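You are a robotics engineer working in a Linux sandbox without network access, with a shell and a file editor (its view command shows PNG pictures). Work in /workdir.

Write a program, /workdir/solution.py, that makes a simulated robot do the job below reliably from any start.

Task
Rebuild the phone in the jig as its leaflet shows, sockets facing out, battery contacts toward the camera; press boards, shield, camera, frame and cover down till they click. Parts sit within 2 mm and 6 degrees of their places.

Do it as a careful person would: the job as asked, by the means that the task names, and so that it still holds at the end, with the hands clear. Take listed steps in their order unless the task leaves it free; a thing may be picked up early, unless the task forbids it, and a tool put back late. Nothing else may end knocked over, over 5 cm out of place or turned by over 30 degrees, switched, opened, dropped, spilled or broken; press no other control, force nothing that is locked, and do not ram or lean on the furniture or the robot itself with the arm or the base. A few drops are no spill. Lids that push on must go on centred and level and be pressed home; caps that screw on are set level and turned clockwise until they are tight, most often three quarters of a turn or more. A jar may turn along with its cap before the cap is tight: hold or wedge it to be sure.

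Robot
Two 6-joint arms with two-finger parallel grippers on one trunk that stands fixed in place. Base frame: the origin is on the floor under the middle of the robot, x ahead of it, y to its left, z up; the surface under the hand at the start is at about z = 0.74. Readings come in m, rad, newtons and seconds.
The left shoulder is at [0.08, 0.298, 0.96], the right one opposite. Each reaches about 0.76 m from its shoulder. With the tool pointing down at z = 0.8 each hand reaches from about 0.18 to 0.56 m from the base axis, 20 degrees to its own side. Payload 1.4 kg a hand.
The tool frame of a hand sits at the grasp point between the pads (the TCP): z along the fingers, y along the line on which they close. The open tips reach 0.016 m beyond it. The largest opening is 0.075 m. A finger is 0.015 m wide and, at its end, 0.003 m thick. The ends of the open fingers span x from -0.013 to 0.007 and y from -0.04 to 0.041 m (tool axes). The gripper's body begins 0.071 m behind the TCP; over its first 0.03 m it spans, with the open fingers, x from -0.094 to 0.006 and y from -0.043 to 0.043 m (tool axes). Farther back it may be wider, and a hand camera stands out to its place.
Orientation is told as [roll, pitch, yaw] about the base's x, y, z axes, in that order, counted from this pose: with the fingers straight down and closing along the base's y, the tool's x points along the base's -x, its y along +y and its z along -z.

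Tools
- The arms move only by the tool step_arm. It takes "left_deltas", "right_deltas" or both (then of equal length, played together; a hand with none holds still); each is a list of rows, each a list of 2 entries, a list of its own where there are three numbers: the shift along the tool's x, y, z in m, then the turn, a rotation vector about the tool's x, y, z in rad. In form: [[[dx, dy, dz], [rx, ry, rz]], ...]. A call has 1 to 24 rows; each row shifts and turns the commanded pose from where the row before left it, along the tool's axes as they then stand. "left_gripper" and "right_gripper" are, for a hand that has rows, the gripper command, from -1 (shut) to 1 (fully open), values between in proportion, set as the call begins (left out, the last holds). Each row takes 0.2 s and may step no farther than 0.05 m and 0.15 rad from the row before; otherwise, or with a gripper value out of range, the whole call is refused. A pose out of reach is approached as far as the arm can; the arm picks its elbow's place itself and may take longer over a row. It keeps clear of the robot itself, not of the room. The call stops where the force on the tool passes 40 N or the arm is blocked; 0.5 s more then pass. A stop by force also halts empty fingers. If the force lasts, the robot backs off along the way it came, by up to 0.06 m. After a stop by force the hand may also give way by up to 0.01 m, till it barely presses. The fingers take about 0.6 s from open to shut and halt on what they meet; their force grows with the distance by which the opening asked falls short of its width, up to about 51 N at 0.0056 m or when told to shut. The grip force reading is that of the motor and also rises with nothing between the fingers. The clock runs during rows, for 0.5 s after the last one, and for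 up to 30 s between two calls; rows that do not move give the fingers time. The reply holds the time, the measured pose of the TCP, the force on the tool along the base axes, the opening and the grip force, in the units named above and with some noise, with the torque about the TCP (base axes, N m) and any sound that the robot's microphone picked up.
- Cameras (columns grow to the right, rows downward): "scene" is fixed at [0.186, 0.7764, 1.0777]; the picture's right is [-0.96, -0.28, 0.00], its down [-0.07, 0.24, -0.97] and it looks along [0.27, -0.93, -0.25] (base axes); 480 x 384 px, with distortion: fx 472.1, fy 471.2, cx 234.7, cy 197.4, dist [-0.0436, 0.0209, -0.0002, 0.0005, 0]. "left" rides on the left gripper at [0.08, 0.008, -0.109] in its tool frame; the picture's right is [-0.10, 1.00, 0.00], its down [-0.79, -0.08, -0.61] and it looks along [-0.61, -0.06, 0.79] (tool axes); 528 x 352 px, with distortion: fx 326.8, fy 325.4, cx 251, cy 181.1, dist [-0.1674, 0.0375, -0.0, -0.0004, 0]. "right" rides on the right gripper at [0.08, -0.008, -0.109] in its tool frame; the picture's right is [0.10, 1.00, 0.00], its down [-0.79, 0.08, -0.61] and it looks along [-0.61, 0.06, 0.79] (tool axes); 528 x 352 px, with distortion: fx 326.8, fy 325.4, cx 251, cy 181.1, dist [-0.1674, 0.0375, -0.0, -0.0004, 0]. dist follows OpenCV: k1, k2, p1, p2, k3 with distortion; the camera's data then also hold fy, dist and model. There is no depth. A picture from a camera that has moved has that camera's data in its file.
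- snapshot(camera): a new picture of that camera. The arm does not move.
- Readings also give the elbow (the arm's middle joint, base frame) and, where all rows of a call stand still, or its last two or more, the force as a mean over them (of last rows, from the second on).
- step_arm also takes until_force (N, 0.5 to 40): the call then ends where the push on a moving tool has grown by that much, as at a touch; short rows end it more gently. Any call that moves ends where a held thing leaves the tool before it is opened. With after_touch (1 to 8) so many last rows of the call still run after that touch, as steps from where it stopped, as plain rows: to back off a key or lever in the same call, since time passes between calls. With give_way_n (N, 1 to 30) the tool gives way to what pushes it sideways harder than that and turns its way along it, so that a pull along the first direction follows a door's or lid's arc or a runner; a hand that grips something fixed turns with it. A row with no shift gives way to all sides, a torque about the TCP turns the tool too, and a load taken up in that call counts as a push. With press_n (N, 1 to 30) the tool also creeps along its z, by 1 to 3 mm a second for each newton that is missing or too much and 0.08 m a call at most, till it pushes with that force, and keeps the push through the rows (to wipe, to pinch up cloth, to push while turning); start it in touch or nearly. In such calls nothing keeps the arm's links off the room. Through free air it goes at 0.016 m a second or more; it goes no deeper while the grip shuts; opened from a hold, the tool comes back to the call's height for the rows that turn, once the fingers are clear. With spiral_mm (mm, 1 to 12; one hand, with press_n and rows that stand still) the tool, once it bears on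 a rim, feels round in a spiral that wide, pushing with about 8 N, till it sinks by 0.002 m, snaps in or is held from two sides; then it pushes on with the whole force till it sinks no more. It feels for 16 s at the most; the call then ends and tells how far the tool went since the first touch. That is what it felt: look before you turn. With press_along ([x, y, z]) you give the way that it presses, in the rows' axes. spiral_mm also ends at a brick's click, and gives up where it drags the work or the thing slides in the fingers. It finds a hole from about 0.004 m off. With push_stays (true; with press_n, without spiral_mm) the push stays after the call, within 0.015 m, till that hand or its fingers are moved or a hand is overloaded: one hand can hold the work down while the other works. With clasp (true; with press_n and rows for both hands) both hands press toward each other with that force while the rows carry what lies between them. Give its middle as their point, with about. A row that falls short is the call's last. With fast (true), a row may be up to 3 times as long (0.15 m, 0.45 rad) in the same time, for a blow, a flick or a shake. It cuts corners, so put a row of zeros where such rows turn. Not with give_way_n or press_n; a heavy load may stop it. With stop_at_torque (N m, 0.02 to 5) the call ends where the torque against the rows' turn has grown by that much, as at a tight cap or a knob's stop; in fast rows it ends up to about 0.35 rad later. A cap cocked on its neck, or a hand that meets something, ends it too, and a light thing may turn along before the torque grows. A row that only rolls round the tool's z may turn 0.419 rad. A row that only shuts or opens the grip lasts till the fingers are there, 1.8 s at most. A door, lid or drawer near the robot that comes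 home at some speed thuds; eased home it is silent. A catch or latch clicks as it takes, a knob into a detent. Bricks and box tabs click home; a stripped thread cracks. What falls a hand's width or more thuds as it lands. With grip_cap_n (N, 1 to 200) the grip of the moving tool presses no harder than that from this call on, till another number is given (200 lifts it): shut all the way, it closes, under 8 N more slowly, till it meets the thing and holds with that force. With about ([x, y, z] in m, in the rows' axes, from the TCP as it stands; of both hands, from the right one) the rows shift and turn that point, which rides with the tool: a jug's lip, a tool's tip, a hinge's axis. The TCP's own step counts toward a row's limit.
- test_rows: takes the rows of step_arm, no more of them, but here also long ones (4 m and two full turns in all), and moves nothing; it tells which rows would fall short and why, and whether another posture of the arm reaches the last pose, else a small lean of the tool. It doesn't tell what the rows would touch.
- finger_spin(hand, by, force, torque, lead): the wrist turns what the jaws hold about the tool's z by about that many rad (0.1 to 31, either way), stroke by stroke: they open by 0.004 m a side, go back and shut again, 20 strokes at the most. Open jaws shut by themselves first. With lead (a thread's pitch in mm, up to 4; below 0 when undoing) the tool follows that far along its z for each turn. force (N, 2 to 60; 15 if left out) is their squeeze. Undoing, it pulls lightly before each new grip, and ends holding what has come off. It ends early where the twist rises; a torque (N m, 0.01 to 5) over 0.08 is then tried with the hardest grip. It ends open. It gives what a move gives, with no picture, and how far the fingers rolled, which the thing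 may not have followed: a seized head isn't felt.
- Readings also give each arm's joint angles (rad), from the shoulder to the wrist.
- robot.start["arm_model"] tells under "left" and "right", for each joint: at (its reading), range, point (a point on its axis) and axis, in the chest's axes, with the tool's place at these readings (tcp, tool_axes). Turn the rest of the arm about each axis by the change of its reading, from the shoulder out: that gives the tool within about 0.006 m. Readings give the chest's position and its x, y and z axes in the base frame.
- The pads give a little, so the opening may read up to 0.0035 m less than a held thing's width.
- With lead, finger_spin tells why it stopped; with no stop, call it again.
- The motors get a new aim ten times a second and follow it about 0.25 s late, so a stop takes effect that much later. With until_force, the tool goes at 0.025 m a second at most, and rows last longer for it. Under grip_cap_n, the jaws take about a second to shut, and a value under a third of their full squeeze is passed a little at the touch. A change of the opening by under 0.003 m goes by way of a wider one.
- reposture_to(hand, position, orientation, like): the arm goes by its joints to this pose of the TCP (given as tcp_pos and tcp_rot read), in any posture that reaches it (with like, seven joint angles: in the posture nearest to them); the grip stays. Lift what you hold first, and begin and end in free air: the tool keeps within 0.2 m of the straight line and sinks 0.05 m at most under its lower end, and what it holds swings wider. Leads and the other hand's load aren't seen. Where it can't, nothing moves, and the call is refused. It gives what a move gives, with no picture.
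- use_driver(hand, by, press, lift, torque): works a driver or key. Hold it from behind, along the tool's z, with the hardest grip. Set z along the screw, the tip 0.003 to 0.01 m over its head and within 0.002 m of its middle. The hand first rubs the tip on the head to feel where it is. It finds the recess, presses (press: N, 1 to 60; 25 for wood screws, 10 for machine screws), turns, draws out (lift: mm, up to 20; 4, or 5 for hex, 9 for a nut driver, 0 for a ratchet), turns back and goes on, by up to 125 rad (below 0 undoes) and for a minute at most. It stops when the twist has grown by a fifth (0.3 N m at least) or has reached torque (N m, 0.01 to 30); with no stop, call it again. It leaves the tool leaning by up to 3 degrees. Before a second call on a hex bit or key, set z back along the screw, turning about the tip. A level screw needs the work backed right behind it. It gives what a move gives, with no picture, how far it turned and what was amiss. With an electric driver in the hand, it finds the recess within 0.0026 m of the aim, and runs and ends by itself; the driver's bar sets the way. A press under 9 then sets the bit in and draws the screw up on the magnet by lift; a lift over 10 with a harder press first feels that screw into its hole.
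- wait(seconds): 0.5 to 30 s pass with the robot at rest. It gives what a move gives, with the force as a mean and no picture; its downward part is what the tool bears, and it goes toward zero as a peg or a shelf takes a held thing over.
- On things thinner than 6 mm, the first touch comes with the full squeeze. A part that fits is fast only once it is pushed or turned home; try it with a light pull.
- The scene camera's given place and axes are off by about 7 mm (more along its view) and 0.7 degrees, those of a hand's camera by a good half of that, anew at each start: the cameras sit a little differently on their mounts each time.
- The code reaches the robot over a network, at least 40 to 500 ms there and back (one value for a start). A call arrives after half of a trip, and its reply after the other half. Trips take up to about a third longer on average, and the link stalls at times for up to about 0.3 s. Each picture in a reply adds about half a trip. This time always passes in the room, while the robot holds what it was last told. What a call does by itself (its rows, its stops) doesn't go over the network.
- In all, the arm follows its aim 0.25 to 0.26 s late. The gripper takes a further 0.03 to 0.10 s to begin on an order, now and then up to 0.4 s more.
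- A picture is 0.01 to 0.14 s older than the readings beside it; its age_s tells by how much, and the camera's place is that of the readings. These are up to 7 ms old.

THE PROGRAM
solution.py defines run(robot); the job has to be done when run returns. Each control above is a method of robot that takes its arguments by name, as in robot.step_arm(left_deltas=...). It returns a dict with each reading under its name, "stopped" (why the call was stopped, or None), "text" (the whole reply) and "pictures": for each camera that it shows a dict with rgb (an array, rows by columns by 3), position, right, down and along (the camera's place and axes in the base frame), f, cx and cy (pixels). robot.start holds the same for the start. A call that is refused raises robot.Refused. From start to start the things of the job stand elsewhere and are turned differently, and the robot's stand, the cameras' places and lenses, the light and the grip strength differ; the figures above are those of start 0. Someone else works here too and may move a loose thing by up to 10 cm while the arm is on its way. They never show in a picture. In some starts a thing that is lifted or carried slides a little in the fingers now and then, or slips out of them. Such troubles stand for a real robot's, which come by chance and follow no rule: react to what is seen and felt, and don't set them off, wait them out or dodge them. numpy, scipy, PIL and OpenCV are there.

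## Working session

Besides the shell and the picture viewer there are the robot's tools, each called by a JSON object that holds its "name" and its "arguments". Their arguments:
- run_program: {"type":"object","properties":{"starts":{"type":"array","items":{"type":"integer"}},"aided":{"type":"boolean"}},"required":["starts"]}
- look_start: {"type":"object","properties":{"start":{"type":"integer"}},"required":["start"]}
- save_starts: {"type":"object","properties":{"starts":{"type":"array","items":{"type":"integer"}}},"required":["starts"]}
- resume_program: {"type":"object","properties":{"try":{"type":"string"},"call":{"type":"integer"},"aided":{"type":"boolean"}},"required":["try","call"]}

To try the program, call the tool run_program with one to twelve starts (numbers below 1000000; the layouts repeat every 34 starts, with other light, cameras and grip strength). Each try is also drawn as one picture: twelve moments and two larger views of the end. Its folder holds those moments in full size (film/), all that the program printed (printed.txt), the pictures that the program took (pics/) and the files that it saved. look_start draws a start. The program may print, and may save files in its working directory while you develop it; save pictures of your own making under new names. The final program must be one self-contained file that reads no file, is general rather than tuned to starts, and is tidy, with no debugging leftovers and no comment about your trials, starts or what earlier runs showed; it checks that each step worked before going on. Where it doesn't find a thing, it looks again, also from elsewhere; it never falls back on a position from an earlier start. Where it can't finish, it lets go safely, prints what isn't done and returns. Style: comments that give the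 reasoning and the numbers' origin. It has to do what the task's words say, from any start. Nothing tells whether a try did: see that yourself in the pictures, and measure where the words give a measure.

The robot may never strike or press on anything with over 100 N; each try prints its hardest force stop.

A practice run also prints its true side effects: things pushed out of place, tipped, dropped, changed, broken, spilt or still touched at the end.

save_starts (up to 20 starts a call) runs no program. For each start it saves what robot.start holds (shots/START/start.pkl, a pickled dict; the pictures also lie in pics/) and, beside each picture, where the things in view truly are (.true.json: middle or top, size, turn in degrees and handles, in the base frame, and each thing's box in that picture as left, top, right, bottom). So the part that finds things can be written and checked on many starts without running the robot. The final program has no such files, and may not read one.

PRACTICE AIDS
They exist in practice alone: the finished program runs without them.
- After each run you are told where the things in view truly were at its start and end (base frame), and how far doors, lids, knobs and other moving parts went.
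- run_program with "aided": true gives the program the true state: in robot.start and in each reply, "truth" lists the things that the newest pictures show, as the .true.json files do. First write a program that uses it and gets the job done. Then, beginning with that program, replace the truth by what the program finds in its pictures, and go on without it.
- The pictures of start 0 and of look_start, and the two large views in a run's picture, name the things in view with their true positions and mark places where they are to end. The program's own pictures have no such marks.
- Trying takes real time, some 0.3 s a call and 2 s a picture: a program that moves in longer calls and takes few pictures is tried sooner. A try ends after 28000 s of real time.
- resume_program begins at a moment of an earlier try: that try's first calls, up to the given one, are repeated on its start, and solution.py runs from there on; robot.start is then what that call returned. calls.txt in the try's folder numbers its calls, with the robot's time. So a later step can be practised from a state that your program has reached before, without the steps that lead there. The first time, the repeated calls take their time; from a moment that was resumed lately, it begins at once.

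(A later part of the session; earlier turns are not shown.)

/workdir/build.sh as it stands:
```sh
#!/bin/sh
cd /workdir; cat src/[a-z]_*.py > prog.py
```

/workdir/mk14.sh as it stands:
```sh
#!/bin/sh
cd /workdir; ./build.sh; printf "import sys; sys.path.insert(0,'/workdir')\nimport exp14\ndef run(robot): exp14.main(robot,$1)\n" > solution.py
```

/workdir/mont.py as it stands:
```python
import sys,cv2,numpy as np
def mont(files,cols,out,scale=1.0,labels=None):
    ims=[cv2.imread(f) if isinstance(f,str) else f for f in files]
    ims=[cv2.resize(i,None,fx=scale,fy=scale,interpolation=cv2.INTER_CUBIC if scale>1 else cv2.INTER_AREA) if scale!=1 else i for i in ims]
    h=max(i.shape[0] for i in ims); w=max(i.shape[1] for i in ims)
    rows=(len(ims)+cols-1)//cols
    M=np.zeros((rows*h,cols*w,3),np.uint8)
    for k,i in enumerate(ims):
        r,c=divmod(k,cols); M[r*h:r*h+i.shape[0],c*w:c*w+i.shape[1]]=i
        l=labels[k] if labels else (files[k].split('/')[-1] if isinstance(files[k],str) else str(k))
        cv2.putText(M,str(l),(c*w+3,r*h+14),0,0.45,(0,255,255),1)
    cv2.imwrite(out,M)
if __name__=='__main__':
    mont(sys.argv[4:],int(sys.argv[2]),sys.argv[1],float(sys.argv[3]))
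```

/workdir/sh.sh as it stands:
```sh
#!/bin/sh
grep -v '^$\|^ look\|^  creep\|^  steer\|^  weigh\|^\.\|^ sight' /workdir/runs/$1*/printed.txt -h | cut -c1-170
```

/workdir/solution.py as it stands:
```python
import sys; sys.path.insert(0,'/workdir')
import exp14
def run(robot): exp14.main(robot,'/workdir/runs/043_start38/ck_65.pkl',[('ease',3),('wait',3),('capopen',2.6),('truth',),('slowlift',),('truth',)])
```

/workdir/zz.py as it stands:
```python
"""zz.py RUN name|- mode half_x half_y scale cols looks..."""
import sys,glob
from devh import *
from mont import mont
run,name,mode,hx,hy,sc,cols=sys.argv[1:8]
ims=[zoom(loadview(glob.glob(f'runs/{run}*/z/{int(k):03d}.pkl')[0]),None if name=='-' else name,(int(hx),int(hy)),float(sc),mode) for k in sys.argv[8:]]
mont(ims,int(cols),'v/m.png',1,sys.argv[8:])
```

```bash
cd /workdir; ./sh.sh 045
```

```text
start tip [0. 0. 0.] F [-0.1  2.   2.6] gap 19.5
('ease', 3) tip [ 0.49  0.07 -0.1 ] F [ 1.1 -0.2  2.8] gap 20.1
('wait', 3) tip [ 0.43  0.15 -0.1 ] F [ 0.9 -1.6  1.8] gap 20.1
   [68] t=152.2  ['heard: pop, pop']
('capopen', 2.6) tip [ 0.6   0.13 -0.  ] F [-0.1 -0.5  1.9] gap 21.5
   TRUTH[69] logic board xy [-1.1 -0.8] yaw 0.0 tilt 0 [0.768, 0.772] chassis [0.573, -0.052, 0.767] -90.0
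   TRUTH[69] shield xy [-1.  -0.6] yaw 0.0 tilt 1 [0.77, 0.773] chassis [0.573, -0.052, 0.767] -90.0
('truth',) tip [ 0.6   0.13 -0.  ] F [-0.1 -0.5  1.9] gap 21.5
  row tip [0.64 0.43 1.51] F [-3.4  5.3  0.2] gap 22.4
      cmd [ -0. -30.   0.  -0.  -0.   0.] q [-0. -3.  0.  1.  1.  1.]
  row tip [ 1.22 -0.57  1.68] F [-2.   2.7 -1.1] gap 22.4
      cmd [ -0. -38.  -7.  20.  -0.   0.] q [-1. -5.  1.  7.  1.  1.]
   [72] t=155.0  ['heard: snap']
  row tip [ 3.9  -4.62  1.55] F [-0.9  1.3 -0.7] gap 22.4
      cmd [ -0. -47. -14.  40.  -0.   0.] q [  0. -10.  -0.  34.   3.   3.]
  row tip [ 6.71 -9.59  1.27] F [ 0.   0.5 -0.7] gap 22.4
      cmd [ -0. -54. -22.  61.  -0.   0.] q [  1. -12. -12.  78.   2.   5.]
  row tip [  8.36 -13.34   1.76] F [ 2.6 -4.7 -0.2] gap 22.4
      cmd [ -0. -62. -30.  82.  -0.  -0.] q [  2. -17. -12. 102.  -1.   4.]
  row tip [  9.73 -15.28   3.91] F [-0.  -1.4 -1.8] gap 22.4
      cmd [ -0. -69. -39. 103.  -0.  -0.] q [  1. -23. -17. 122.  -0.   4.]
  row tip [  9.09 -14.52  10.49] F [-0.3  0.9 -2.5] gap 22.4
      cmd [ -0. -76. -48. 124.  -0.  -0.] q [  0. -29. -34. 148.  -1.   3.]
('slowlift',) tip [  9.09 -14.52  10.49] F [-0.3  0.9 -2.5] gap 22.4
   TRUTH[77] logic board xy [-0.   0.2] yaw 0.0 tilt 0 [0.768, 0.772] chassis [0.573, -0.052, 0.767] -90.0
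   TRUTH[77] shield xy [ 1.  -0.6] yaw 2.0 tilt 0 [0.77, 0.772] chassis [0.573, -0.052, 0.767] -90.0
('truth',) tip [  9.09 -14.52  10.49] F [-0.3  0.9 -2.5] gap 22.4
```

```bash
cd /workdir; ./mk14.sh "'/workdir/runs/043_start38/ck_65.pkl',[('push',-1.5),('truth',),('push',-3),('truth',),('push',-4.5),('truth',),('push',-6),('truth',),('push',-8),('truth',),('push',-10),('truth',),('push',-13),('truth',)]"
```

```text
(no output)
```

{"name": "resume_program", "arguments": {"try": "043_start38", "call": 111, "aided": true}}

```text
start 38: the program ran to its end; ended at 160 s after 14 calls; force stops 0; side effects: ph chassis was pushed out of place; ph shield is still touched; picture: runs/046_start38/film.png
truly, at the start (base frame, m): blue earphone socket middle [0.488, 0.155, 0.756], turned -78.0 degrees; round gold buzzer motor middle [0.508, 0.061, 0.756], turned -78.0 degrees; black ringer speaker middle [0.459, 0.069, 0.756], turned -78.0 degrees; slim black battery middle [0.397, -0.278, 0.757], turned 38.0 degrees; teal logic board middle [0.543, 0.156, 0.756], turned -78.0 degrees; silver shield cover middle [0.575, 0.081, 0.753], turned -78.0 degrees; square camera module middle [0.498, 0.108, 0.758], turned -78.0 degrees; green port board middle [0.446, 0.132, 0.756], turned -78.0 degrees; white middle frame middle [0.449, -0.178, 0.755], turned -52.0 degrees; red back cover middle [0.504, -0.252, 0.755], turned -52.0 degrees; white parts board middle [0.513, 0.103, 0.747], turned -78.0 degrees; grey parts board middle [0.456, -0.231, 0.749], turned -52.0 degrees; cracked display middle [0.503, 0.353, 0.756], turned -90.0 degrees; black spares board middle [0.503, 0.353, 0.747], turned -90.0 degrees; stripped grey chassis middle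 [0.573, -0.052, 0.767], turned -90.0 degrees; red scrap tray middle [0.628, 0.338, 0.75], turned -90.0 degrees
truly, at the end (base frame, m): black ringer speaker middle [0.459, 0.069, 0.756], turned -78.0 degrees; slim black battery middle [0.397, -0.278, 0.757], turned 38.0 degrees; teal logic board middle [0.62, -0.034, 0.824], turned -91.0 degrees; silver shield cover middle [0.634, -0.023, 0.828], turned -90.0 degrees; square camera module middle [0.498, 0.108, 0.758], turned -78.0 degrees; green port board middle [0.446, 0.132, 0.756], turned -78.0 degrees; white middle frame middle [0.449, -0.178, 0.755], turned -52.0 degrees; red back cover middle [0.504, -0.252, 0.755], turned -52.0 degrees; stripped grey chassis middle [0.612, -0.033, 0.819], turned -91.0 degrees; white parts board middle [0.513, 0.103, 0.747], turned -78.0 degrees; phone rebuild leaflet middle [0.828, -0.121, 0.873], turned -80.0 degrees; grey parts board middle [0.456, -0.231, 0.749], turned -52.0 degrees; cracked display middle [0.503, 0.353, 0.756], turned -90.0 degrees; black spares board middle [0.503, 0.353, 0.747], turned -90.0 degrees; red scrap tray middle [0.628, 0.338, 0.75], turned -90.0 degrees; white key mat middle [0.534, 0.488, 0.778], turned -90.0 degrees
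```

```bash
cd /workdir; ./sh.sh 046; ./mk14.sh "'/workdir/runs/043_start38/ck_65.pkl',[('push',-2.5),('open',2.6),('truth',)]"
```

```text
start tip [0. 0. 0.] F [-0.1  2.   2.6] gap 19.5
('push', -1.5) tip [0.42 0.42 0.51] F [ 1.9 -1.5  1.2] gap 19.5
   TRUTH[67] logic board xy [-0.   0.2] yaw 0.0 tilt 0 [0.768, 0.773] chassis [0.573, -0.052, 0.767] -90.0
   TRUTH[67] shield xy [ 0.  -0.6] yaw 1.0 tilt 1 [0.77, 0.773] chassis [0.573, -0.052, 0.767] -90.0
('truth',) tip [0.42 0.42 0.51] F [ 1.9 -1.5  1.2] gap 19.5
('push', -3) tip [0.54 0.47 1.13] F [ 1.6 -1.5  0.3] gap 19.5
   TRUTH[69] logic board xy [-0.   0.2] yaw 0.0 tilt 0 [0.768, 0.773] chassis [0.573, -0.052, 0.767] -90.0
   TRUTH[69] shield xy [ 0.  -0.6] yaw 1.0 tilt 1 [0.77, 0.773] chassis [0.573, -0.052, 0.767] -90.0
('truth',) tip [0.54 0.47 1.13] F [ 1.6 -1.5  0.3] gap 19.5
('push', -4.5) tip [-0.09  3.11  4.7 ] F [ 1.8 -2.8 -0.2] gap 19.5
   TRUTH[71] logic board xy [-0.   0.2] yaw 0.0 tilt 0 [0.771, 0.776] chassis [0.575, -0.051, 0.77] -90.0
   TRUTH[71] shield xy [ 0.  -0.6] yaw 0.0 tilt 0 [0.773, 0.776] chassis [0.575, -0.051, 0.77] -90.0
('truth',) tip [-0.09  3.11  4.7 ] F [ 1.8 -2.8 -0.2] gap 19.5
('push', -6) tip [-2.1   8.41  9.97] F [ 1.3 -0.4 -2.1] gap 19.5
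   TRUTH[73] logic board xy [-0.   0.2] yaw 0.0 tilt 2 [0.775, 0.78] chassis [0.58, -0.048, 0.774] -90.0
   TRUTH[73] shield xy [ 1.  -0.6] yaw 0.0 tilt 1 [0.777, 0.78] chassis [0.58, -0.048, 0.774] -90.0
('truth',) tip [-2.1   8.41  9.97] F [ 1.3 -0.4 -2.1] gap 19.5
('push', -8) tip [-6.24 16.92 19.31] F [ 0.6 -0.6 -1.8] gap 19.5
   TRUTH[75] logic board xy [-0.   0.2] yaw 0.0 tilt 4 [0.781, 0.79] chassis [0.588, -0.044, 0.781] -91.0
   TRUTH[75] shield xy [1.  0.4] yaw 1.0 tilt 4 [0.785, 0.789] chassis [0.588, -0.044, 0.781] -91.0
('truth',) tip [-6.24 16.92 19.31] F [ 0.6 -0.6 -1.8] gap 19.5
('push', -10) tip [-10.58  25.28  34.  ] F [ 0.6 -0.3 -1.8] gap 19.5
   TRUTH[77] logic board xy [1.  0.2] yaw 0.0 tilt 7 [0.792, 0.804] chassis [0.597, -0.039, 0.794] -91.0
   TRUTH[77] shield xy [ 1.  -0.6] yaw 1.0 tilt 6 [0.798, 0.804] chassis [0.597, -0.039, 0.794] -91.0
('truth',) tip [-10.58  25.28  34.  ] F [ 0.6 -0.3 -1.8] gap 19.5
('push', -13) tip [-15.75  38.64  62.  ] F [ 1.1 -0.5 -2.9] gap 19.5
   TRUTH[79] logic board xy [ 1.  -0.8] yaw 0.0 tilt 11 [0.815, 0.832] chassis [0.612, -0.033, 0.819] -91.0
   TRUTH[79] shield xy [ 1.  -1.6] yaw 1.0 tilt 11 [0.824, 0.832] chassis [0.612, -0.033, 0.819] -91.0
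('truth',) tip [-15.75  38.64  62.  ] F [ 1.1 -0.5 -2.9] gap 19.5
```

{"name": "resume_program", "arguments": {"try": "043_start38", "call": 111, "aided": true}}

```text
start 38: the program ran to its end; ended at 151 s after 3 calls; force stops 0; side effects: ph shield is still touched; picture: runs/047_start38/film.png
truly, at the start (base frame, m): blue earphone socket middle [0.488, 0.155, 0.756], turned -78.0 degrees; round gold buzzer motor middle [0.508, 0.061, 0.756], turned -78.0 degrees; black ringer speaker middle [0.459, 0.069, 0.756], turned -78.0 degrees; slim black battery middle [0.397, -0.278, 0.757], turned 38.0 degrees; teal logic board middle [0.543, 0.156, 0.756], turned -78.0 degrees; silver shield cover middle [0.575, 0.081, 0.753], turned -78.0 degrees; square camera module middle [0.498, 0.108, 0.758], turned -78.0 degrees; green port board middle [0.446, 0.132, 0.756], turned -78.0 degrees; white middle frame middle [0.449, -0.178, 0.755], turned -52.0 degrees; red back cover middle [0.504, -0.252, 0.755], turned -52.0 degrees; white parts board middle [0.513, 0.103, 0.747], turned -78.0 degrees; grey parts board middle [0.456, -0.231, 0.749], turned -52.0 degrees; cracked display middle [0.503, 0.353, 0.756], turned -90.0 degrees; black spares board middle [0.503, 0.353, 0.747], turned -90.0 degrees; stripped grey chassis middle [0.573, -0.052, 0.767], turned -90.0 degrees; red scrap tray middle [0.628, 0.338, 0.75], turned -90.0 degrees
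truly, at the end (base frame, m): black ringer speaker middle [0.459, 0.069, 0.756], turned -78.0 degrees; slim black battery middle [0.397, -0.278, 0.757], turned 38.0 degrees; teal logic board middle [0.582, -0.052, 0.77], turned -90.0 degrees; silver shield cover middle [0.597, -0.041, 0.771], turned -90.0 degrees; green port board middle [0.446, 0.132, 0.756], turned -78.0 degrees; white middle frame middle [0.449, -0.178, 0.755], turned -52.0 degrees; red back cover middle [0.504, -0.252, 0.755], turned -52.0 degrees; stripped grey chassis middle [0.573, -0.052, 0.767], turned -90.0 degrees; white parts board middle [0.513, 0.103, 0.747], turned -78.0 degrees; grey parts board middle [0.456, -0.231, 0.749], turned -52.0 degrees; phone rebuild leaflet middle [0.828, -0.121, 0.873], turned -80.0 degrees; cracked display middle [0.503, 0.353, 0.756], turned -90.0 degrees; black spares board middle [0.503, 0.353, 0.747], turned -90.0 degrees; red scrap tray middle [0.628, 0.338, 0.75], turned -90.0 degrees; white key mat middle [0.534, 0.488, 0.778], turned -90.0 degrees; orange front cover middle [0.558, 0.488, 0.776], turned -90.0 degrees
```

```bash
cd /workdir; ./sh.sh 047
```

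```text
start tip [0. 0. 0.] F [-0.1  2.   2.6] gap 19.5
('push', -2.5) tip [0.63 0.73 0.91] F [ 1.2 -0.8  0.6] gap 19.5
   [67] t=151.0  ['heard: pop']
('open', 2.6) tip [0.34 2.98 2.51] F [ 1.6 -1.7  0.8] gap 22.4
   TRUTH[68] logic board xy [-0.   0.2] yaw 0.0 tilt 0 [0.768, 0.772] chassis [0.573, -0.052, 0.767] -90.0
   TRUTH[68] shield xy [0.  0.4] yaw 0.0 tilt 0 [0.77, 0.772] chassis [0.573, -0.052, 0.767] -90.0
('truth',) tip [0.34 2.98 2.51] F [ 1.6 -1.7  0.8] gap 22.4
```

```bash
cd /workdir; ./mk14.sh "'/workdir/runs/043_start38/ck_65.pkl',[('push',-2.5),('ease',8),('ease',2),('wait',5),('truth',),('push',-3.5),('truth',),('capopen',2.6),('wait',5),('truth',),('push',-5),('truth',),('push',-7),('truth',)]"
```

```text
(no output)
```

{"name": "resume_program", "arguments": {"try": "043_start38", "call": 111, "aided": true}}

```text
start 38: the program ran to its end; ended at 162 s after 14 calls; force stops 0; side effects: none; picture: runs/048_start38/film.png
truly, at the start (base frame, m): blue earphone socket middle [0.488, 0.155, 0.756], turned -78.0 degrees; round gold buzzer motor middle [0.508, 0.061, 0.756], turned -78.0 degrees; black ringer speaker middle [0.459, 0.069, 0.756], turned -78.0 degrees; slim black battery middle [0.397, -0.278, 0.757], turned 38.0 degrees; teal logic board middle [0.543, 0.156, 0.756], turned -78.0 degrees; silver shield cover middle [0.575, 0.081, 0.753], turned -78.0 degrees; square camera module middle [0.498, 0.108, 0.758], turned -78.0 degrees; green port board middle [0.446, 0.132, 0.756], turned -78.0 degrees; white middle frame middle [0.449, -0.178, 0.755], turned -52.0 degrees; red back cover middle [0.504, -0.252, 0.755], turned -52.0 degrees; white parts board middle [0.513, 0.103, 0.747], turned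 -78.0 degrees; grey parts board middle [0.456, -0.231, 0.749], turned -52.0 degrees; cracked display middle [0.503, 0.353, 0.756], turned -90.0 degrees; black spares board middle [0.503, 0.353, 0.747], turned -90.0 degrees; stripped grey chassis middle [0.573, -0.052, 0.767], turned -90.0 degrees; red scrap tray middle [0.628, 0.338, 0.75], turned -90.0 degrees
truly, at the end (base frame, m): black ringer speaker middle [0.459, 0.069, 0.756], turned -78.0 degrees; slim black battery middle [0.397, -0.278, 0.757], turned 38.0 degrees; teal logic board middle [0.582, -0.049, 0.772], turned -87.0 degrees; silver shield cover middle [0.596, -0.037, 0.773], turned -87.0 degrees; green port board middle [0.446, 0.132, 0.756], turned -78.0 degrees; white middle frame middle [0.449, -0.178, 0.755], turned -52.0 degrees; red back cover middle [0.504, -0.252, 0.755], turned -52.0 degrees; stripped grey chassis middle [0.574, -0.049, 0.768], turned -87.0 degrees; white parts board middle [0.513, 0.103, 0.747], turned -78.0 degrees; phone rebuild leaflet middle [0.828, -0.121, 0.873], turned -80.0 degrees; grey parts board middle [0.456, -0.231, 0.749], turned -52.0 degrees; cracked display middle [0.503, 0.353, 0.756], turned -90.0 degrees; black spares board middle [0.503, 0.353, 0.747], turned -90.0 degrees; red scrap tray middle [0.628, 0.338, 0.75], turned -90.0 degrees; white key mat middle [0.534, 0.488, 0.778], turned -90.0 degrees; orange front cover middle [0.558, 0.488, 0.776], turned -90.0 degrees
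```

```bash
cd /workdir; ./sh.sh 048; grep -h -A12 "^rubbed" runs/0{39,43}*/printed.txt | grep "rubbed\|heard" | cut -c1-140; grep -n "pop" -B12 -A3 runs/023_start41/printed.txt runs/030_start34/printed.txt | grep -v " look\|creep" | cut -c1-220
```

```text
start tip [0. 0. 0.] F [-0.1  2.   2.6] gap 19.5
('push', -2.5) tip [0.64 0.82 1.21] F [ 1.7 -1.1  0.4] gap 19.5
('ease', 8) tip [0.61 0.8  1.11] F [ 0.5 -0.6  0.6] gap 20.1
('ease', 2) tip [0.61 0.8  1.11] F [ 1.  -0.5  0.4] gap 20.1
('wait', 5) tip [0.61 0.8  1.01] F [0.6 0.1 0.5] gap 20.1
   TRUTH[70] logic board xy [-0.   0.2] yaw 0.0 tilt 0 [0.768, 0.773] chassis [0.573, -0.052, 0.767] -90.0
   TRUTH[70] shield xy [ 0.  -0.6] yaw 1.0 tilt 0 [0.77, 0.773] chassis [0.573, -0.052, 0.767] -90.0
('truth',) tip [0.61 0.8  1.01] F [0.6 0.1 0.5] gap 20.1
('push', -3.5) tip [0.03 1.1  1.74] F [ 1.4 -2.4  0.1] gap 20.1
   TRUTH[72] logic board xy [-0.   0.2] yaw 0.0 tilt 0 [0.769, 0.773] chassis [0.573, -0.052, 0.767] -90.0
   TRUTH[72] shield xy [0.  0.4] yaw 1.0 tilt 0 [0.77, 0.773] chassis [0.573, -0.052, 0.767] -90.0
('truth',) tip [0.03 1.1  1.74] F [ 1.4 -2.4  0.1] gap 20.1
('capopen', 2.6) tip [-1.19  3.54  3.81] F [ 2.  -2.6  0.4] gap 25.7
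('wait', 5) tip [-1.21  3.53  3.71] F [ 1.7 -2.8  0.5] gap 22.4
   TRUTH[75] logic board xy [-0.  -0.8] yaw 0.0 tilt 1 [0.769, 0.774] chassis [0.574, -0.049, 0.768] -87.0
   TRUTH[75] shield xy [-1.  -1.6] yaw 0.0 tilt 1 [0.771, 0.774] chassis [0.574, -0.049, 0.768] -87.0
('truth',) tip [-1.21  3.53  3.71] F [ 1.7 -2.8  0.5] gap 22.4
('push', -5) tip [-1.3   5.3   5.47] F [ 0.9 -2.1 -0.4] gap 22.4
   TRUTH[77] logic board xy [-0.  -0.8] yaw 0.0 tilt 1 [0.769, 0.774] chassis [0.574, -0.049, 0.768] -87.0
   TRUTH[77] shield xy [-1.  -1.6] yaw 0.0 tilt 1 [0.771, 0.774] chassis [0.574, -0.049, 0.768] -87.0
('truth',) tip [-1.3   5.3   5.47] F [ 0.9 -2.1 -0.4] gap 22.4
('push', -7) tip [-4.64 14.26 16.19] F [ 0.   0.4 -1.8] gap 22.4
   TRUTH[79] logic board xy [-0.  -0.8] yaw 0.0 tilt 1 [0.769, 0.774] chassis [0.574, -0.049, 0.768] -87.0
   TRUTH[79] shield xy [-1.  -1.6] yaw 0.0 tilt 1 [0.771, 0.774] chassis [0.574, -0.049, 0.768] -87.0
('truth',) tip [-4.64 14.26 16.19] F [ 0.   0.4 -1.8] gap 22.4
rubbed[35]  edge [ 1.1  1.2  0.4  0.1 -0.1  0.1] F [ 6.6 -6.5  2.3] tips [12.9 15.6  1. ] 15.0
rubbed[88]  edge [0.1 0.3 0.6 0.1 0.8 0.6] F [ 1.3 -2.9  0.8] tips [ 0.  -0.2  0.6] 19.3
   [89] t=107.5  ['heard: snap']
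   [90] t=108.7  ['heard: pop']
rubbed[197]  edge [-0.1  0.4 -0.2  0.5 -0.   0.1] F [-7.6  6.1  3.4] tips [-0.   0.7  1.9] 10.8
rubbed[257]  edge [-0.1 -0.1  0.4 -0.2  0.7  0.3] F [-5.7 -3.2  1.6] tips [0.1 0.3 1.6] 9.7
rubbed[348]  edge [ 0.2 -0.5  0.3  0.5  0.1  0.5] F [ 1.4 -2.   3.3] tips [ 0.1 -1.1  1.6] 7.8
rubbed[393]  edge [-0.2 -0.   0.3 -0.3 -0.1  0.1] F [-6.7  3.8  0.8] tips [ 0.4 -0.9  1.5] 7.8
rubbed[458]  edge [-0.   0.8  0.6  0.3 -0.  -0.4] F [ 1.8 -2.6  1.8] tips [-0.2 -1.9  2.8] 15.9
rubbed[682]  edge [ 0.8 -1.4  4.1  0.9 -0.4 -0. ] F [-3.9 -3.2  2. ] tips [-0.1 -1.3  2.2] 38.9
rubbed[31]  edge [ 0.8 -0.6 -1.1 -0.5 -0.   0.1] F [-0.3  1.8 -1. ] tips [13.  14.6  1.4] 14.9
rubbed[110]  edge [ 0.2 -0.   1.2 -2.   0.5  0.2] F [ 1.3 -0.3  1.6] tips [ 0.  -1.8  1.4] 19.5
   [111] t=148.1  ['heard: snap']
   [112] t=149.3  ['heard: pop, pop']
rubbed[245]  edge [-0.4  0.   1.2 -0.4 -0.4 -0.1] F [ 0.8 -0.3  0.9] tips [-0.1  0.4  2. ] 10.9
rubbed[354]  edge [-0.1  0.1  0.3 -1.1  0.1 -0.1] F [-2.4 -1.   1.8] tips [-0.  -0.5  1.5] 9.6
rubbed[582]  edge [-0.2 -0.2  1.  -0.4 -0.1 -0.4] F [-1.2 -0.8  1.2] tips [-0.2  1.5  1.2] 7.9
rubbed[621]  edge [-0.3 -0.2  0.2 -0.6  0.5  0.2] F [-4.3  4.5 -0.5] tips [ 0.5 -0.3  1.6] 8.3
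rubbed[698]  edge [-0.1 -0.1  0.2 -0.1 -0.1  0. ] F [-4.5 -1.3  4.7] tips [-0.3  0.2  1.6] 15.8
rubbed[850]  edge [ 0.6 -0.4  3.4 -0.6 -0.7 -0.2] F [-4.7 -3.6  0.8] tips [-0.  -1.   3.3] 38.9
rubbed[72]  edge [ 0.  -0.2 -0.1 -0.  -0.1  0. ] F [-5.1  0.8  4.3] tips [12.9 13.5  0.9] 15.0
rubbed[153]  edge [0.6 0.7 1.  0.1 0.1 0.5] F [ 0.5 -0.2  1.9] tips [-0.  -1.6  1.5] 19.7
rubbed[191]  edge [ 0.1 -0.1  0.2 -0.4  0.   0.2] F [ 0.8 -0.8 -0.5] tips [ 0.  -1.2  2.2] 11.0
runs/023_start41/printed.txt-54-.look[77]  edge [0.9 0.  3.6 0.8 0.3 0.1] F [-4.8  2.8 -0.4] tips [-0.2 -0.8  0.6] 19.8
runs/023_start41/printed.txt-57-.look[88]  edge [-0.1 -0.5  2.1  0.3  0.1 -0.4] F [-2.6  2.1  0.2] tips [-0.2 -0.7  0.6] 19.8
runs/023_start41/printed.txt-58-hover[88]  edge [-0.1 -0.5  2.1  0.3  0.1 -0.4] F [-2.6  2.1  0.2] tips [-0.2 -0.7  0.6] 19.8
runs/023_start41/printed.txt-59-.push[92] [0.  0.  1.5] edge [ 0.3 -0.7  0.3  0.3 -0.1 -0.4] F [-0.2 -1.1  2. ] tips [-0.2 -0.7  0.6] 19.8
runs/023_start41/printed.txt-61-.look[93]  edge [ 0.3 -0.2  0.8  0.5 -0.  -0.3] F [-0.2 -1.1  2. ] tips [-0.2 -0.7  0.6] 19.8
runs/023_start41/printed.txt-62-rubbed[93]  edge [ 0.3 -0.2  0.8  0.5 -0.  -0.3] F [-0.2 -1.1  2. ] tips [-0.2 -0.7  0.6] 19.8
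runs/023_start41/printed.txt-63-.push[94] [0 0 3] edge [ 0.3 -0.2 -0.1  0.5 -0.  -0.3] F [-2.5  1.2  2.7] tips [-0.2 -0.7  0.6] 19.8
runs/023_start41/printed.txt-64-   [95] t=114.8  ['heard: snap']
runs/023_start41/printed.txt-65-.push[95] [0.  0.  4.5] edge [ 0.5 -0.2 -0.6  0.5 -0.  -0.3] F [ 2.  -1.3  4.4] tips [-0.2 -0.7  0.6] 19.8
runs/023_start41/printed.txt:66:   [96] t=116.5  ['heard: pop']
runs/023_start41/printed.txt-67-the shield is not in its place
runs/023_start41/printed.txt-68-RECOVER[99] 23.7
runs/023_start41/printed.txt-69-   TRUTH[99] shield xy [-1.  -0.6] yaw 1.0 tilt 0 [0.77, 0.772] chassis [0.523, -0.002, 0.767] -90.0
--
runs/030_start34/printed.txt-180-  weigh 30.2 [ 0.3 -0.2  0.7 -5.7 -4.1  0.1]
runs/030_start34/printed.txt-181-INSPECT[241] buzzer [ 0.2  0.1  0.5 -4.6 -1.1 -0.2] sd [0.2 0.2 0.2 0.8 0.9 1. ] False 0
runs/030_start34/printed.txt-182-   TRUTH[241] buzzer xy [-0.1 -0.5] yaw 10.0 tilt 7 [0.767, 0.773] chassis [0.523, 0.048, 0.767] -90.0
runs/030_start34/printed.txt-183-pick[241] buzzer left 0 40
runs/030_start34/printed.txt:192:   [270] t=271.0  ['heard: pop']
runs/030_start34/printed.txt-193-picked[270] tip [-0.4  0.5  1.4] rot [ 5.9  2.7 -0.1] 9.7
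runs/030_start34/printed.txt-194-.ck 270 t=271.0 real=389
```

```bash
cd /workdir; ./mk14.sh "'/workdir/runs/043_start38/ck_65.pkl',[('open',3.3),('truth',),('wait',2),('push',-2.5),('push',-5),('truth',)]"
```

```text
(no output)
```

{"name": "resume_program", "arguments": {"try": "043_start38", "call": 111, "aided": true}}

```text
start 38: the program ran to its end; ended at 154 s after 6 calls; force stops 0; side effects: none; picture: runs/049_start38/film.png
truly, at the start (base frame, m): blue earphone socket middle [0.488, 0.155, 0.756], turned -78.0 degrees; round gold buzzer motor middle [0.508, 0.061, 0.756], turned -78.0 degrees; black ringer speaker middle [0.459, 0.069, 0.756], turned -78.0 degrees; slim black battery middle [0.397, -0.278, 0.757], turned 38.0 degrees; teal logic board middle [0.543, 0.156, 0.756], turned -78.0 degrees; silver shield cover middle [0.575, 0.081, 0.753], turned -78.0 degrees; square camera module middle [0.498, 0.108, 0.758], turned -78.0 degrees; green port board middle [0.446, 0.132, 0.756], turned -78.0 degrees; white middle frame middle [0.449, -0.178, 0.755], turned -52.0 degrees; red back cover middle [0.504, -0.252, 0.755], turned -52.0 degrees; white parts board middle [0.513, 0.103, 0.747], turned -78.0 degrees; grey parts board middle [0.456, -0.231, 0.749], turned -52.0 degrees; cracked display middle [0.503, 0.353, 0.756], turned -90.0 degrees; black spares board middle [0.503, 0.353, 0.747], turned -90.0 degrees; stripped grey chassis middle [0.573, -0.052, 0.767], turned -90.0 degrees; red scrap tray middle [0.628, 0.338, 0.75], turned -90.0 degrees
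truly, at the end (base frame, m): black ringer speaker middle [0.459, 0.069, 0.756], turned -78.0 degrees; slim black battery middle [0.397, -0.278, 0.757], turned 38.0 degrees; teal logic board middle [0.582, -0.051, 0.77], turned -90.0 degrees; silver shield cover middle [0.596, -0.04, 0.771], turned -90.0 degrees; green port board middle [0.446, 0.132, 0.756], turned -78.0 degrees; white middle frame middle [0.449, -0.178, 0.755], turned -52.0 degrees; red back cover middle [0.504, -0.252, 0.755], turned -52.0 degrees; stripped grey chassis middle [0.573, -0.052, 0.767], turned -90.0 degrees; white parts board middle [0.513, 0.103, 0.747], turned -78.0 degrees; grey parts board middle [0.456, -0.231, 0.749], turned -52.0 degrees; phone rebuild leaflet middle [0.828, -0.121, 0.873], turned -80.0 degrees; cracked display middle [0.503, 0.353, 0.756], turned -90.0 degrees; black spares board middle [0.503, 0.353, 0.747], turned -90.0 degrees; red scrap tray middle [0.628, 0.338, 0.75], turned -90.0 degrees; white key mat middle [0.534, 0.488, 0.778], turned -90.0 degrees; orange front cover middle [0.558, 0.488, 0.776], turned -90.0 degrees
```

```bash
cd /workdir; ./sh.sh 049; cat runs/04{4,5,7,8,9}*/calls.txt | awk '$1>110' | head -60 | tr '\n' ';'; sed -n 108,114p runs/043_start38/calls.txt;  sed -n 86,92p runs/039*/calls.txt; sed -n 152,156p runs/043_start55/calls.txt
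```

```text
start tip [0. 0. 0.] F [-0.1  2.   2.6] gap 19.5
   [66] t=149.1  ['heard: pop']
('open', 3.3) tip [ 0.72 -0.65 -0.62] F [ 0.2 -0.1  2.8] gap 24.1
   TRUTH[67] logic board xy [-1.1 -0.8] yaw 0.0 tilt 0 [0.769, 0.773] chassis [0.573, -0.052, 0.767] -90.0
   TRUTH[67] shield xy [-1.  -0.6] yaw 0.0 tilt 1 [0.77, 0.773] chassis [0.573, -0.052, 0.767] -90.0
('truth',) tip [ 0.72 -0.65 -0.62] F [ 0.2 -0.1  2.8] gap 24.1
('wait', 2) tip [ 0.73 -0.7  -0.72] F [-0.  -0.7  2. ] gap 24.1
('push', -2.5) tip [1.   0.03 0.6 ] F [ 1.9 -2.9  0.9] gap 24.1
   [70] t=153.7  ['heard: pop']
('push', -5) tip [0.54 4.74 5.56] F [ 0.8 -1.4 -0.3] gap 23.8
   TRUTH[71] logic board xy [-1.1  0.2] yaw 0.0 tilt 0 [0.768, 0.772] chassis [0.573, -0.052, 0.767] -90.0
   TRUTH[71] shield xy [-1.  -0.6] yaw 0.0 tilt 0 [0.77, 0.772] chassis [0.573, -0.052, 0.767] -90.0
('truth',) tip [0.54 4.74 5.56] F [ 0.8 -1.4 -0.3] gap 23.8
111 148.1 s step_arm;112 148.3 s snapshot;113 150.0 s step_arm;114 150.1 s snapshot;115 151.6 s step_arm;116 152.8 s step_arm;117 154.1 s step_arm;118 155.4 s step_arm;119 155.5 s snapshot;120 157.1 s step_arm;121 157.2 s snapshot;122 158.9 s step_arm;123 159.0 s snapshot;124 160.1 s step_arm;125 161.3 s step_arm;111 148.1 s step_arm;112 149.4 s step_arm;113 150.7 s step_arm;114 152.2 s step_arm;115 152.4 s snapshot;116 153.3 s step_arm;117 154.1 s step_arm;118 155.0 s step_arm;119 155.8 s step_arm;120 156.7 s step_arm;121 157.5 s step_arm;122 158.3 s step_arm;123 158.5 s snapshot;111 148.1 s step_arm;112 149.8 s step_arm;113 151.0 s step_arm;114 151.1 s snapshot;111 148.1 s step_arm;112 149.8 s step_arm;113 150.6 s step_arm;114 151.9 s step_arm;115 153.6 s step_arm;116 153.7 s snapshot;117 155.0 s step_arm;118 155.2 s snapshot;119 157.0 s step_arm;120 158.6 s step_arm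;121 158.8 s snapshot;122 160.3 s step_arm;123 160.4 s snapshot;124 161.9 s step_arm;125 162.0 s snapshot;111 148.1 s step_arm;112 149.1 s step_arm;113 149.3 s snapshot;114 150.4 s step_arm;115 152.0 s step_arm;116 153.7 s step_arm;117 153.8 s snapshot;108 145.2 s step_arm
109 146.0 s step_arm
110 146.2 s snapshot
111 148.1 s step_arm
112 149.3 s step_arm
113 150.6 s step_arm
114 152.0 s step_arm
86 104.7 s step_arm
87 105.5 s step_arm
88 105.6 s snapshot
89 107.5 s step_arm
90 108.7 s step_arm
91 110.1 s step_arm
92 112.2 s step_arm
152 235.4 s step_arm
153 236.6 s step_arm
154 238.1 s step_arm
155 239.7 s step_arm
156 241.7 s step_arm
```

```bash
cd /workdir; python3 - <<'EOF'
import cv2,glob,numpy as np
fs=sorted(glob.glob('/workdir/runs/044_start38/pics/*right.png'))[:1]+sorted(glob.glob('/workdir/runs/049_start38/pics/*right.png'))
ims=[]
for f in fs:
    im=cv2.imread(f); c=im[115:170,205:310][::-1,::-1]; c=(255*(c/255.)**0.55).astype(np.uint8); ims.append(cv2.resize(c,None,fx=9,fy=9,interpolation=cv2.INTER_CUBIC))
print(fs)
cv2.imwrite('/workdir/v/m2.png',np.vstack(ims))
EOF
```

```text
['/workdir/runs/044_start38/pics/134_right.png', '/workdir/runs/049_start38/pics/136_right.png', '/workdir/runs/049_start38/pics/140_right.png']
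```

View /workdir/v/m2.png

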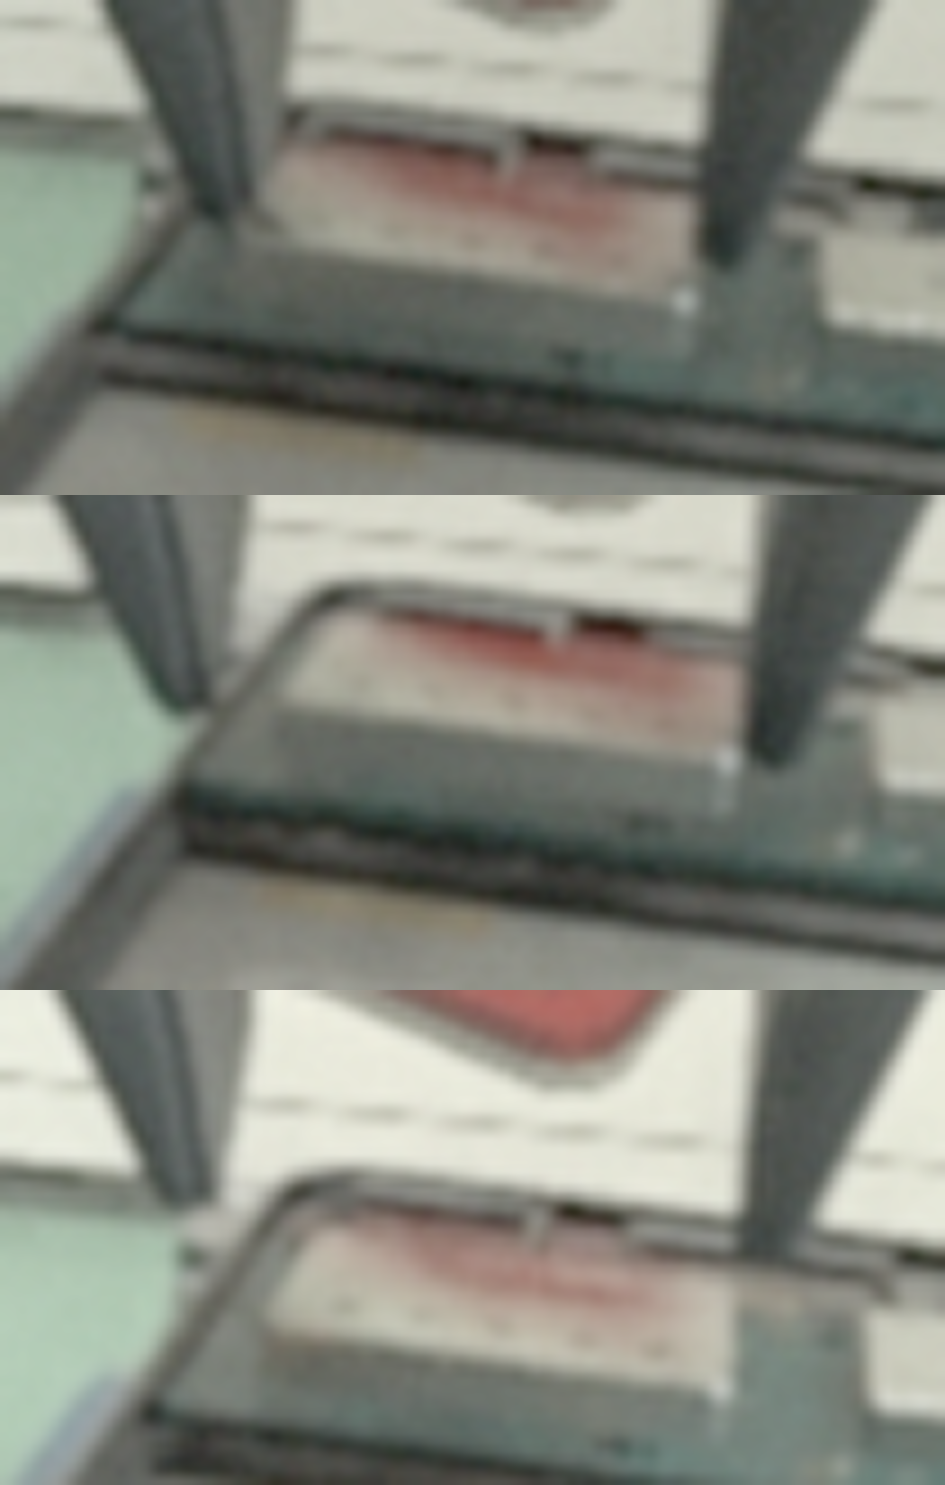

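```bash
cd /workdir; ./mk14.sh "'/workdir/runs/043_start38/ck_65.pkl',[('push',-2.5),('open',3.5),('truth',),('wait',2),('push',-5),('truth',)]"
```

```text
(no output)
```

{"name": "resume_program", "arguments": {"try": "043_start38", "call": 111, "aided": true}}

```text
start 38: the program ran to its end; ended at 154 s after 6 calls; force stops 0; side effects: none; picture: runs/050_start38/film.png
truly, at the start (base frame, m): blue earphone socket middle [0.488, 0.155, 0.756], turned -78.0 degrees; round gold buzzer motor middle [0.508, 0.061, 0.756], turned -78.0 degrees; black ringer speaker middle [0.459, 0.069, 0.756], turned -78.0 degrees; slim black battery middle [0.397, -0.278, 0.757], turned 38.0 degrees; teal logic board middle [0.543, 0.156, 0.756], turned -78.0 degrees; silver shield cover middle [0.575, 0.081, 0.753], turned -78.0 degrees; square camera module middle [0.498, 0.108, 0.758], turned -78.0 degrees; green port board middle [0.446, 0.132, 0.756], turned -78.0 degrees; white middle frame middle [0.449, -0.178, 0.755], turned -52.0 degrees; red back cover middle [0.504, -0.252, 0.755], turned -52.0 degrees; white parts board middle [0.513, 0.103, 0.747], turned -78.0 degrees; grey parts board middle [0.456, -0.231, 0.749], turned -52.0 degrees; cracked display middle [0.503, 0.353, 0.756], turned -90.0 degrees; black spares board middle [0.503, 0.353, 0.747], turned -90.0 degrees; stripped grey chassis middle [0.573, -0.052, 0.767], turned -90.0 degrees; red scrap tray middle [0.628, 0.338, 0.75], turned -90.0 degrees
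truly, at the end (base frame, m): black ringer speaker middle [0.459, 0.069, 0.756], turned -78.0 degrees; slim black battery middle [0.397, -0.278, 0.757], turned 38.0 degrees; teal logic board middle [0.582, -0.052, 0.77], turned -90.0 degrees; silver shield cover middle [0.596, -0.041, 0.771], turned -89.0 degrees; green port board middle [0.446, 0.132, 0.756], turned -78.0 degrees; white middle frame middle [0.449, -0.178, 0.755], turned -52.0 degrees; red back cover middle [0.504, -0.252, 0.755], turned -52.0 degrees; stripped grey chassis middle [0.573, -0.052, 0.767], turned -90.0 degrees; white parts board middle [0.513, 0.103, 0.747], turned -78.0 degrees; grey parts board middle [0.456, -0.231, 0.749], turned -52.0 degrees; phone rebuild leaflet middle [0.828, -0.121, 0.873], turned -80.0 degrees; cracked display middle [0.503, 0.353, 0.756], turned -90.0 degrees; black spares board middle [0.503, 0.353, 0.747], turned -90.0 degrees; red scrap tray middle [0.628, 0.338, 0.75], turned -90.0 degrees; white key mat middle [0.534, 0.488, 0.778], turned -90.0 degrees; orange front cover middle [0.558, 0.488, 0.776], turned -90.0 degrees
```

```bash
cd /workdir; ./mk14.sh "'/workdir/runs/043_start38/ck_65.pkl',[('push',-1.5),('open',3.5),('truth',),('wait',2),('push',-5),('truth',)]"
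```

```text
(no output)
```

{"name": "resume_program", "arguments": {"try": "043_start38", "call": 111, "aided": true}}

```text
start 38: the program ran to its end; ended at 154 s after 6 calls; force stops 0; side effects: none; picture: runs/051_start38/film.png
truly, at the start (base frame, m): blue earphone socket middle [0.488, 0.155, 0.756], turned -78.0 degrees; round gold buzzer motor middle [0.508, 0.061, 0.756], turned -78.0 degrees; black ringer speaker middle [0.459, 0.069, 0.756], turned -78.0 degrees; slim black battery middle [0.397, -0.278, 0.757], turned 38.0 degrees; teal logic board middle [0.543, 0.156, 0.756], turned -78.0 degrees; silver shield cover middle [0.575, 0.081, 0.753], turned -78.0 degrees; square camera module middle [0.498, 0.108, 0.758], turned -78.0 degrees; green port board middle [0.446, 0.132, 0.756], turned -78.0 degrees; white middle frame middle [0.449, -0.178, 0.755], turned -52.0 degrees; red back cover middle [0.504, -0.252, 0.755], turned -52.0 degrees; white parts board middle [0.513, 0.103, 0.747], turned -78.0 degrees; grey parts board middle [0.456, -0.231, 0.749], turned -52.0 degrees; cracked display middle [0.503, 0.353, 0.756], turned -90.0 degrees; black spares board middle [0.503, 0.353, 0.747], turned -90.0 degrees; stripped grey chassis middle [0.573, -0.052, 0.767], turned -90.0 degrees; red scrap tray middle [0.628, 0.338, 0.75], turned -90.0 degrees
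truly, at the end (base frame, m): black ringer speaker middle [0.459, 0.069, 0.756], turned -78.0 degrees; slim black battery middle [0.397, -0.278, 0.757], turned 38.0 degrees; teal logic board middle [0.582, -0.051, 0.772], turned -90.0 degrees; silver shield cover middle [0.596, -0.04, 0.772], turned -89.0 degrees; green port board middle [0.446, 0.132, 0.756], turned -78.0 degrees; white middle frame middle [0.449, -0.178, 0.755], turned -52.0 degrees; red back cover middle [0.504, -0.252, 0.755], turned -52.0 degrees; stripped grey chassis middle [0.573, -0.052, 0.767], turned -90.0 degrees; white parts board middle [0.513, 0.103, 0.747], turned -78.0 degrees; phone rebuild leaflet middle [0.828, -0.121, 0.873], turned -80.0 degrees; grey parts board middle [0.456, -0.231, 0.749], turned -52.0 degrees; cracked display middle [0.503, 0.353, 0.756], turned -90.0 degrees; black spares board middle [0.503, 0.353, 0.747], turned -90.0 degrees; red scrap tray middle [0.628, 0.338, 0.75], turned -90.0 degrees; white key mat middle [0.534, 0.488, 0.778], turned -90.0 degrees; orange front cover middle [0.558, 0.488, 0.776], turned -90.0 degrees
```

```bash
cd /workdir; ./sh.sh 050; ./sh.sh 051
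```

```text
start tip [0. 0. 0.] F [-0.1  2.   2.6] gap 19.5
('push', -2.5) tip [0.49 0.65 1.21] F [ 1.7 -1.2  0.4] gap 19.5
('open', 3.5) tip [0.22 1.33 1.74] F [ 0.7 -0.6 -0.7] gap 23.8
   TRUTH[68] logic board xy [-0.   0.2] yaw 0.0 tilt 0 [0.768, 0.772] chassis [0.573, -0.052, 0.767] -90.0
   TRUTH[68] shield xy [ 0.  -0.6] yaw 1.0 tilt 0 [0.77, 0.773] chassis [0.573, -0.052, 0.767] -90.0
('truth',) tip [0.22 1.33 1.74] F [ 0.7 -0.6 -0.7] gap 23.8
('wait', 2) tip [0.23 1.29 1.74] F [ 1.2 -0.3  0.8] gap 23.8
('push', -5) tip [-0.95  5.63  5.7 ] F [ 0.6 -1.3 -0.9] gap 23.8
   TRUTH[71] logic board xy [-0.   0.2] yaw 0.0 tilt 0 [0.768, 0.772] chassis [0.573, -0.052, 0.767] -90.0
   TRUTH[71] shield xy [ 0.  -0.6] yaw 1.0 tilt 0 [0.77, 0.773] chassis [0.573, -0.052, 0.767] -90.0
('truth',) tip [-0.95  5.63  5.7 ] F [ 0.6 -1.3 -0.9] gap 23.8
start tip [0. 0. 0.] F [-0.1  2.   2.6] gap 19.5
('push', -1.5) tip [0.37 0.5  0.51] F [ 1.7 -1.4  1.6] gap 19.5
   [67] t=150.6  ['heard: pop']
('open', 3.5) tip [0.13 0.22 0.62] F [ 1.9 -2.4  0.1] gap 23.8
   TRUTH[68] logic board xy [-0.  -0.8] yaw 1.0 tilt 0 [0.769, 0.774] chassis [0.573, -0.052, 0.767] -90.0
   TRUTH[68] shield xy [ 0.  -0.6] yaw 1.0 tilt 0 [0.771, 0.774] chassis [0.573, -0.052, 0.767] -90.0
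('truth',) tip [0.13 0.22 0.62] F [ 1.9 -2.4  0.1] gap 23.8
('wait', 2) tip [0.13 0.22 0.62] F [ 2.4 -2.1  1.6] gap 23.8
('push', -5) tip [-2.56  7.42  9.23] F [-0.1 -0.4 -0.5] gap 23.8
   TRUTH[71] logic board xy [-1.1  0.2] yaw 0.0 tilt 0 [0.77, 0.774] chassis [0.573, -0.052, 0.767] -90.0
   TRUTH[71] shield xy [-1.  -0.6] yaw 1.0 tilt 0 [0.771, 0.774] chassis [0.573, -0.052, 0.767] -90.0
('truth',) tip [-2.56  7.42  9.23] F [-0.1 -0.4 -0.5] gap 23.8
```

```bash
cd /workdir; python3 zz.py 043_start38 - pd 34 26 7 2 391 396 398 400 408 413| tail -1; grep -h -B9 "INSPECT.*buzzer" runs/043_start38/printed.txt runs/039*/printed.txt runs/038*/printed.txt | grep "weigh\|INSP" | awk '{printf "%s ", ($1=="weigh")? $2 : $0 "\n"}'
```

```text
32.9 22.1 14.8 18.0 19.1 22.9 33.5 33.0 28.7 INSPECT[361] buzzer [-0.3 -0.1  0.2 -4.7  4.4  0. ] sd [0.2 0.3 0.1 0.6 0.6 0.8] False 0
 24.0 14.7 19.8 21.1 25.0 25.0 15.0 10.8 13.6 INSPECT[398] buzzer [-0.2 -0.5 -0.2  0.1  6.3 -0. ] sd [0.2 0.3 0.2 0.6 0.7 0.8] False 0
 15.2 10.9 2.8 5.4 6.9 12.2 17.7 23.1 16.7 INSPECT[444] buzzer [-0.2 -0.2  0.1 -6.7  0.   0. ] sd [0.2 0.3 0.1 0.6 0.7 0.8] False 0
 20.4 13.9 16.7 16.7 20.3 18.9 10.2 9.5 12.2 INSPECT[519] buzzer [-0.2 -0.1 -0.1  4.4  4.5  0. ] sd [0.2 0.3 0.2 0.6 0.7 0.8] False 0
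 27.1 14.1 20.1 29.2 37.7 29.0 16.9 12.5 10.4 INSPECT[264] buzzer [-0.3  0.2  0.2  4.5  4.6 -0. ] sd [0.2 0.2 0.2 0.6 0.6 0.8] False 0
 14.5 9.1 11.2 10.0 10.1 6.9 1.8 3.6 4.8 INSPECT[322] buzzer [-0.4 -0.8 -0.2  0.2 -0.1  0. ] sd [0.3 0.4 0.1 0.9 0.9 2. ] False 0
 24.2 15.3 22.7 26.1 25.0 23.1 14.6 11.1 11.2 INSPECT[474] buzzer [ 0.1  0.1 -0.1  6.3 -0.  -0. ] sd [0.2 0.3 0.2 0.7 0.7 0.8] False 0
 
```

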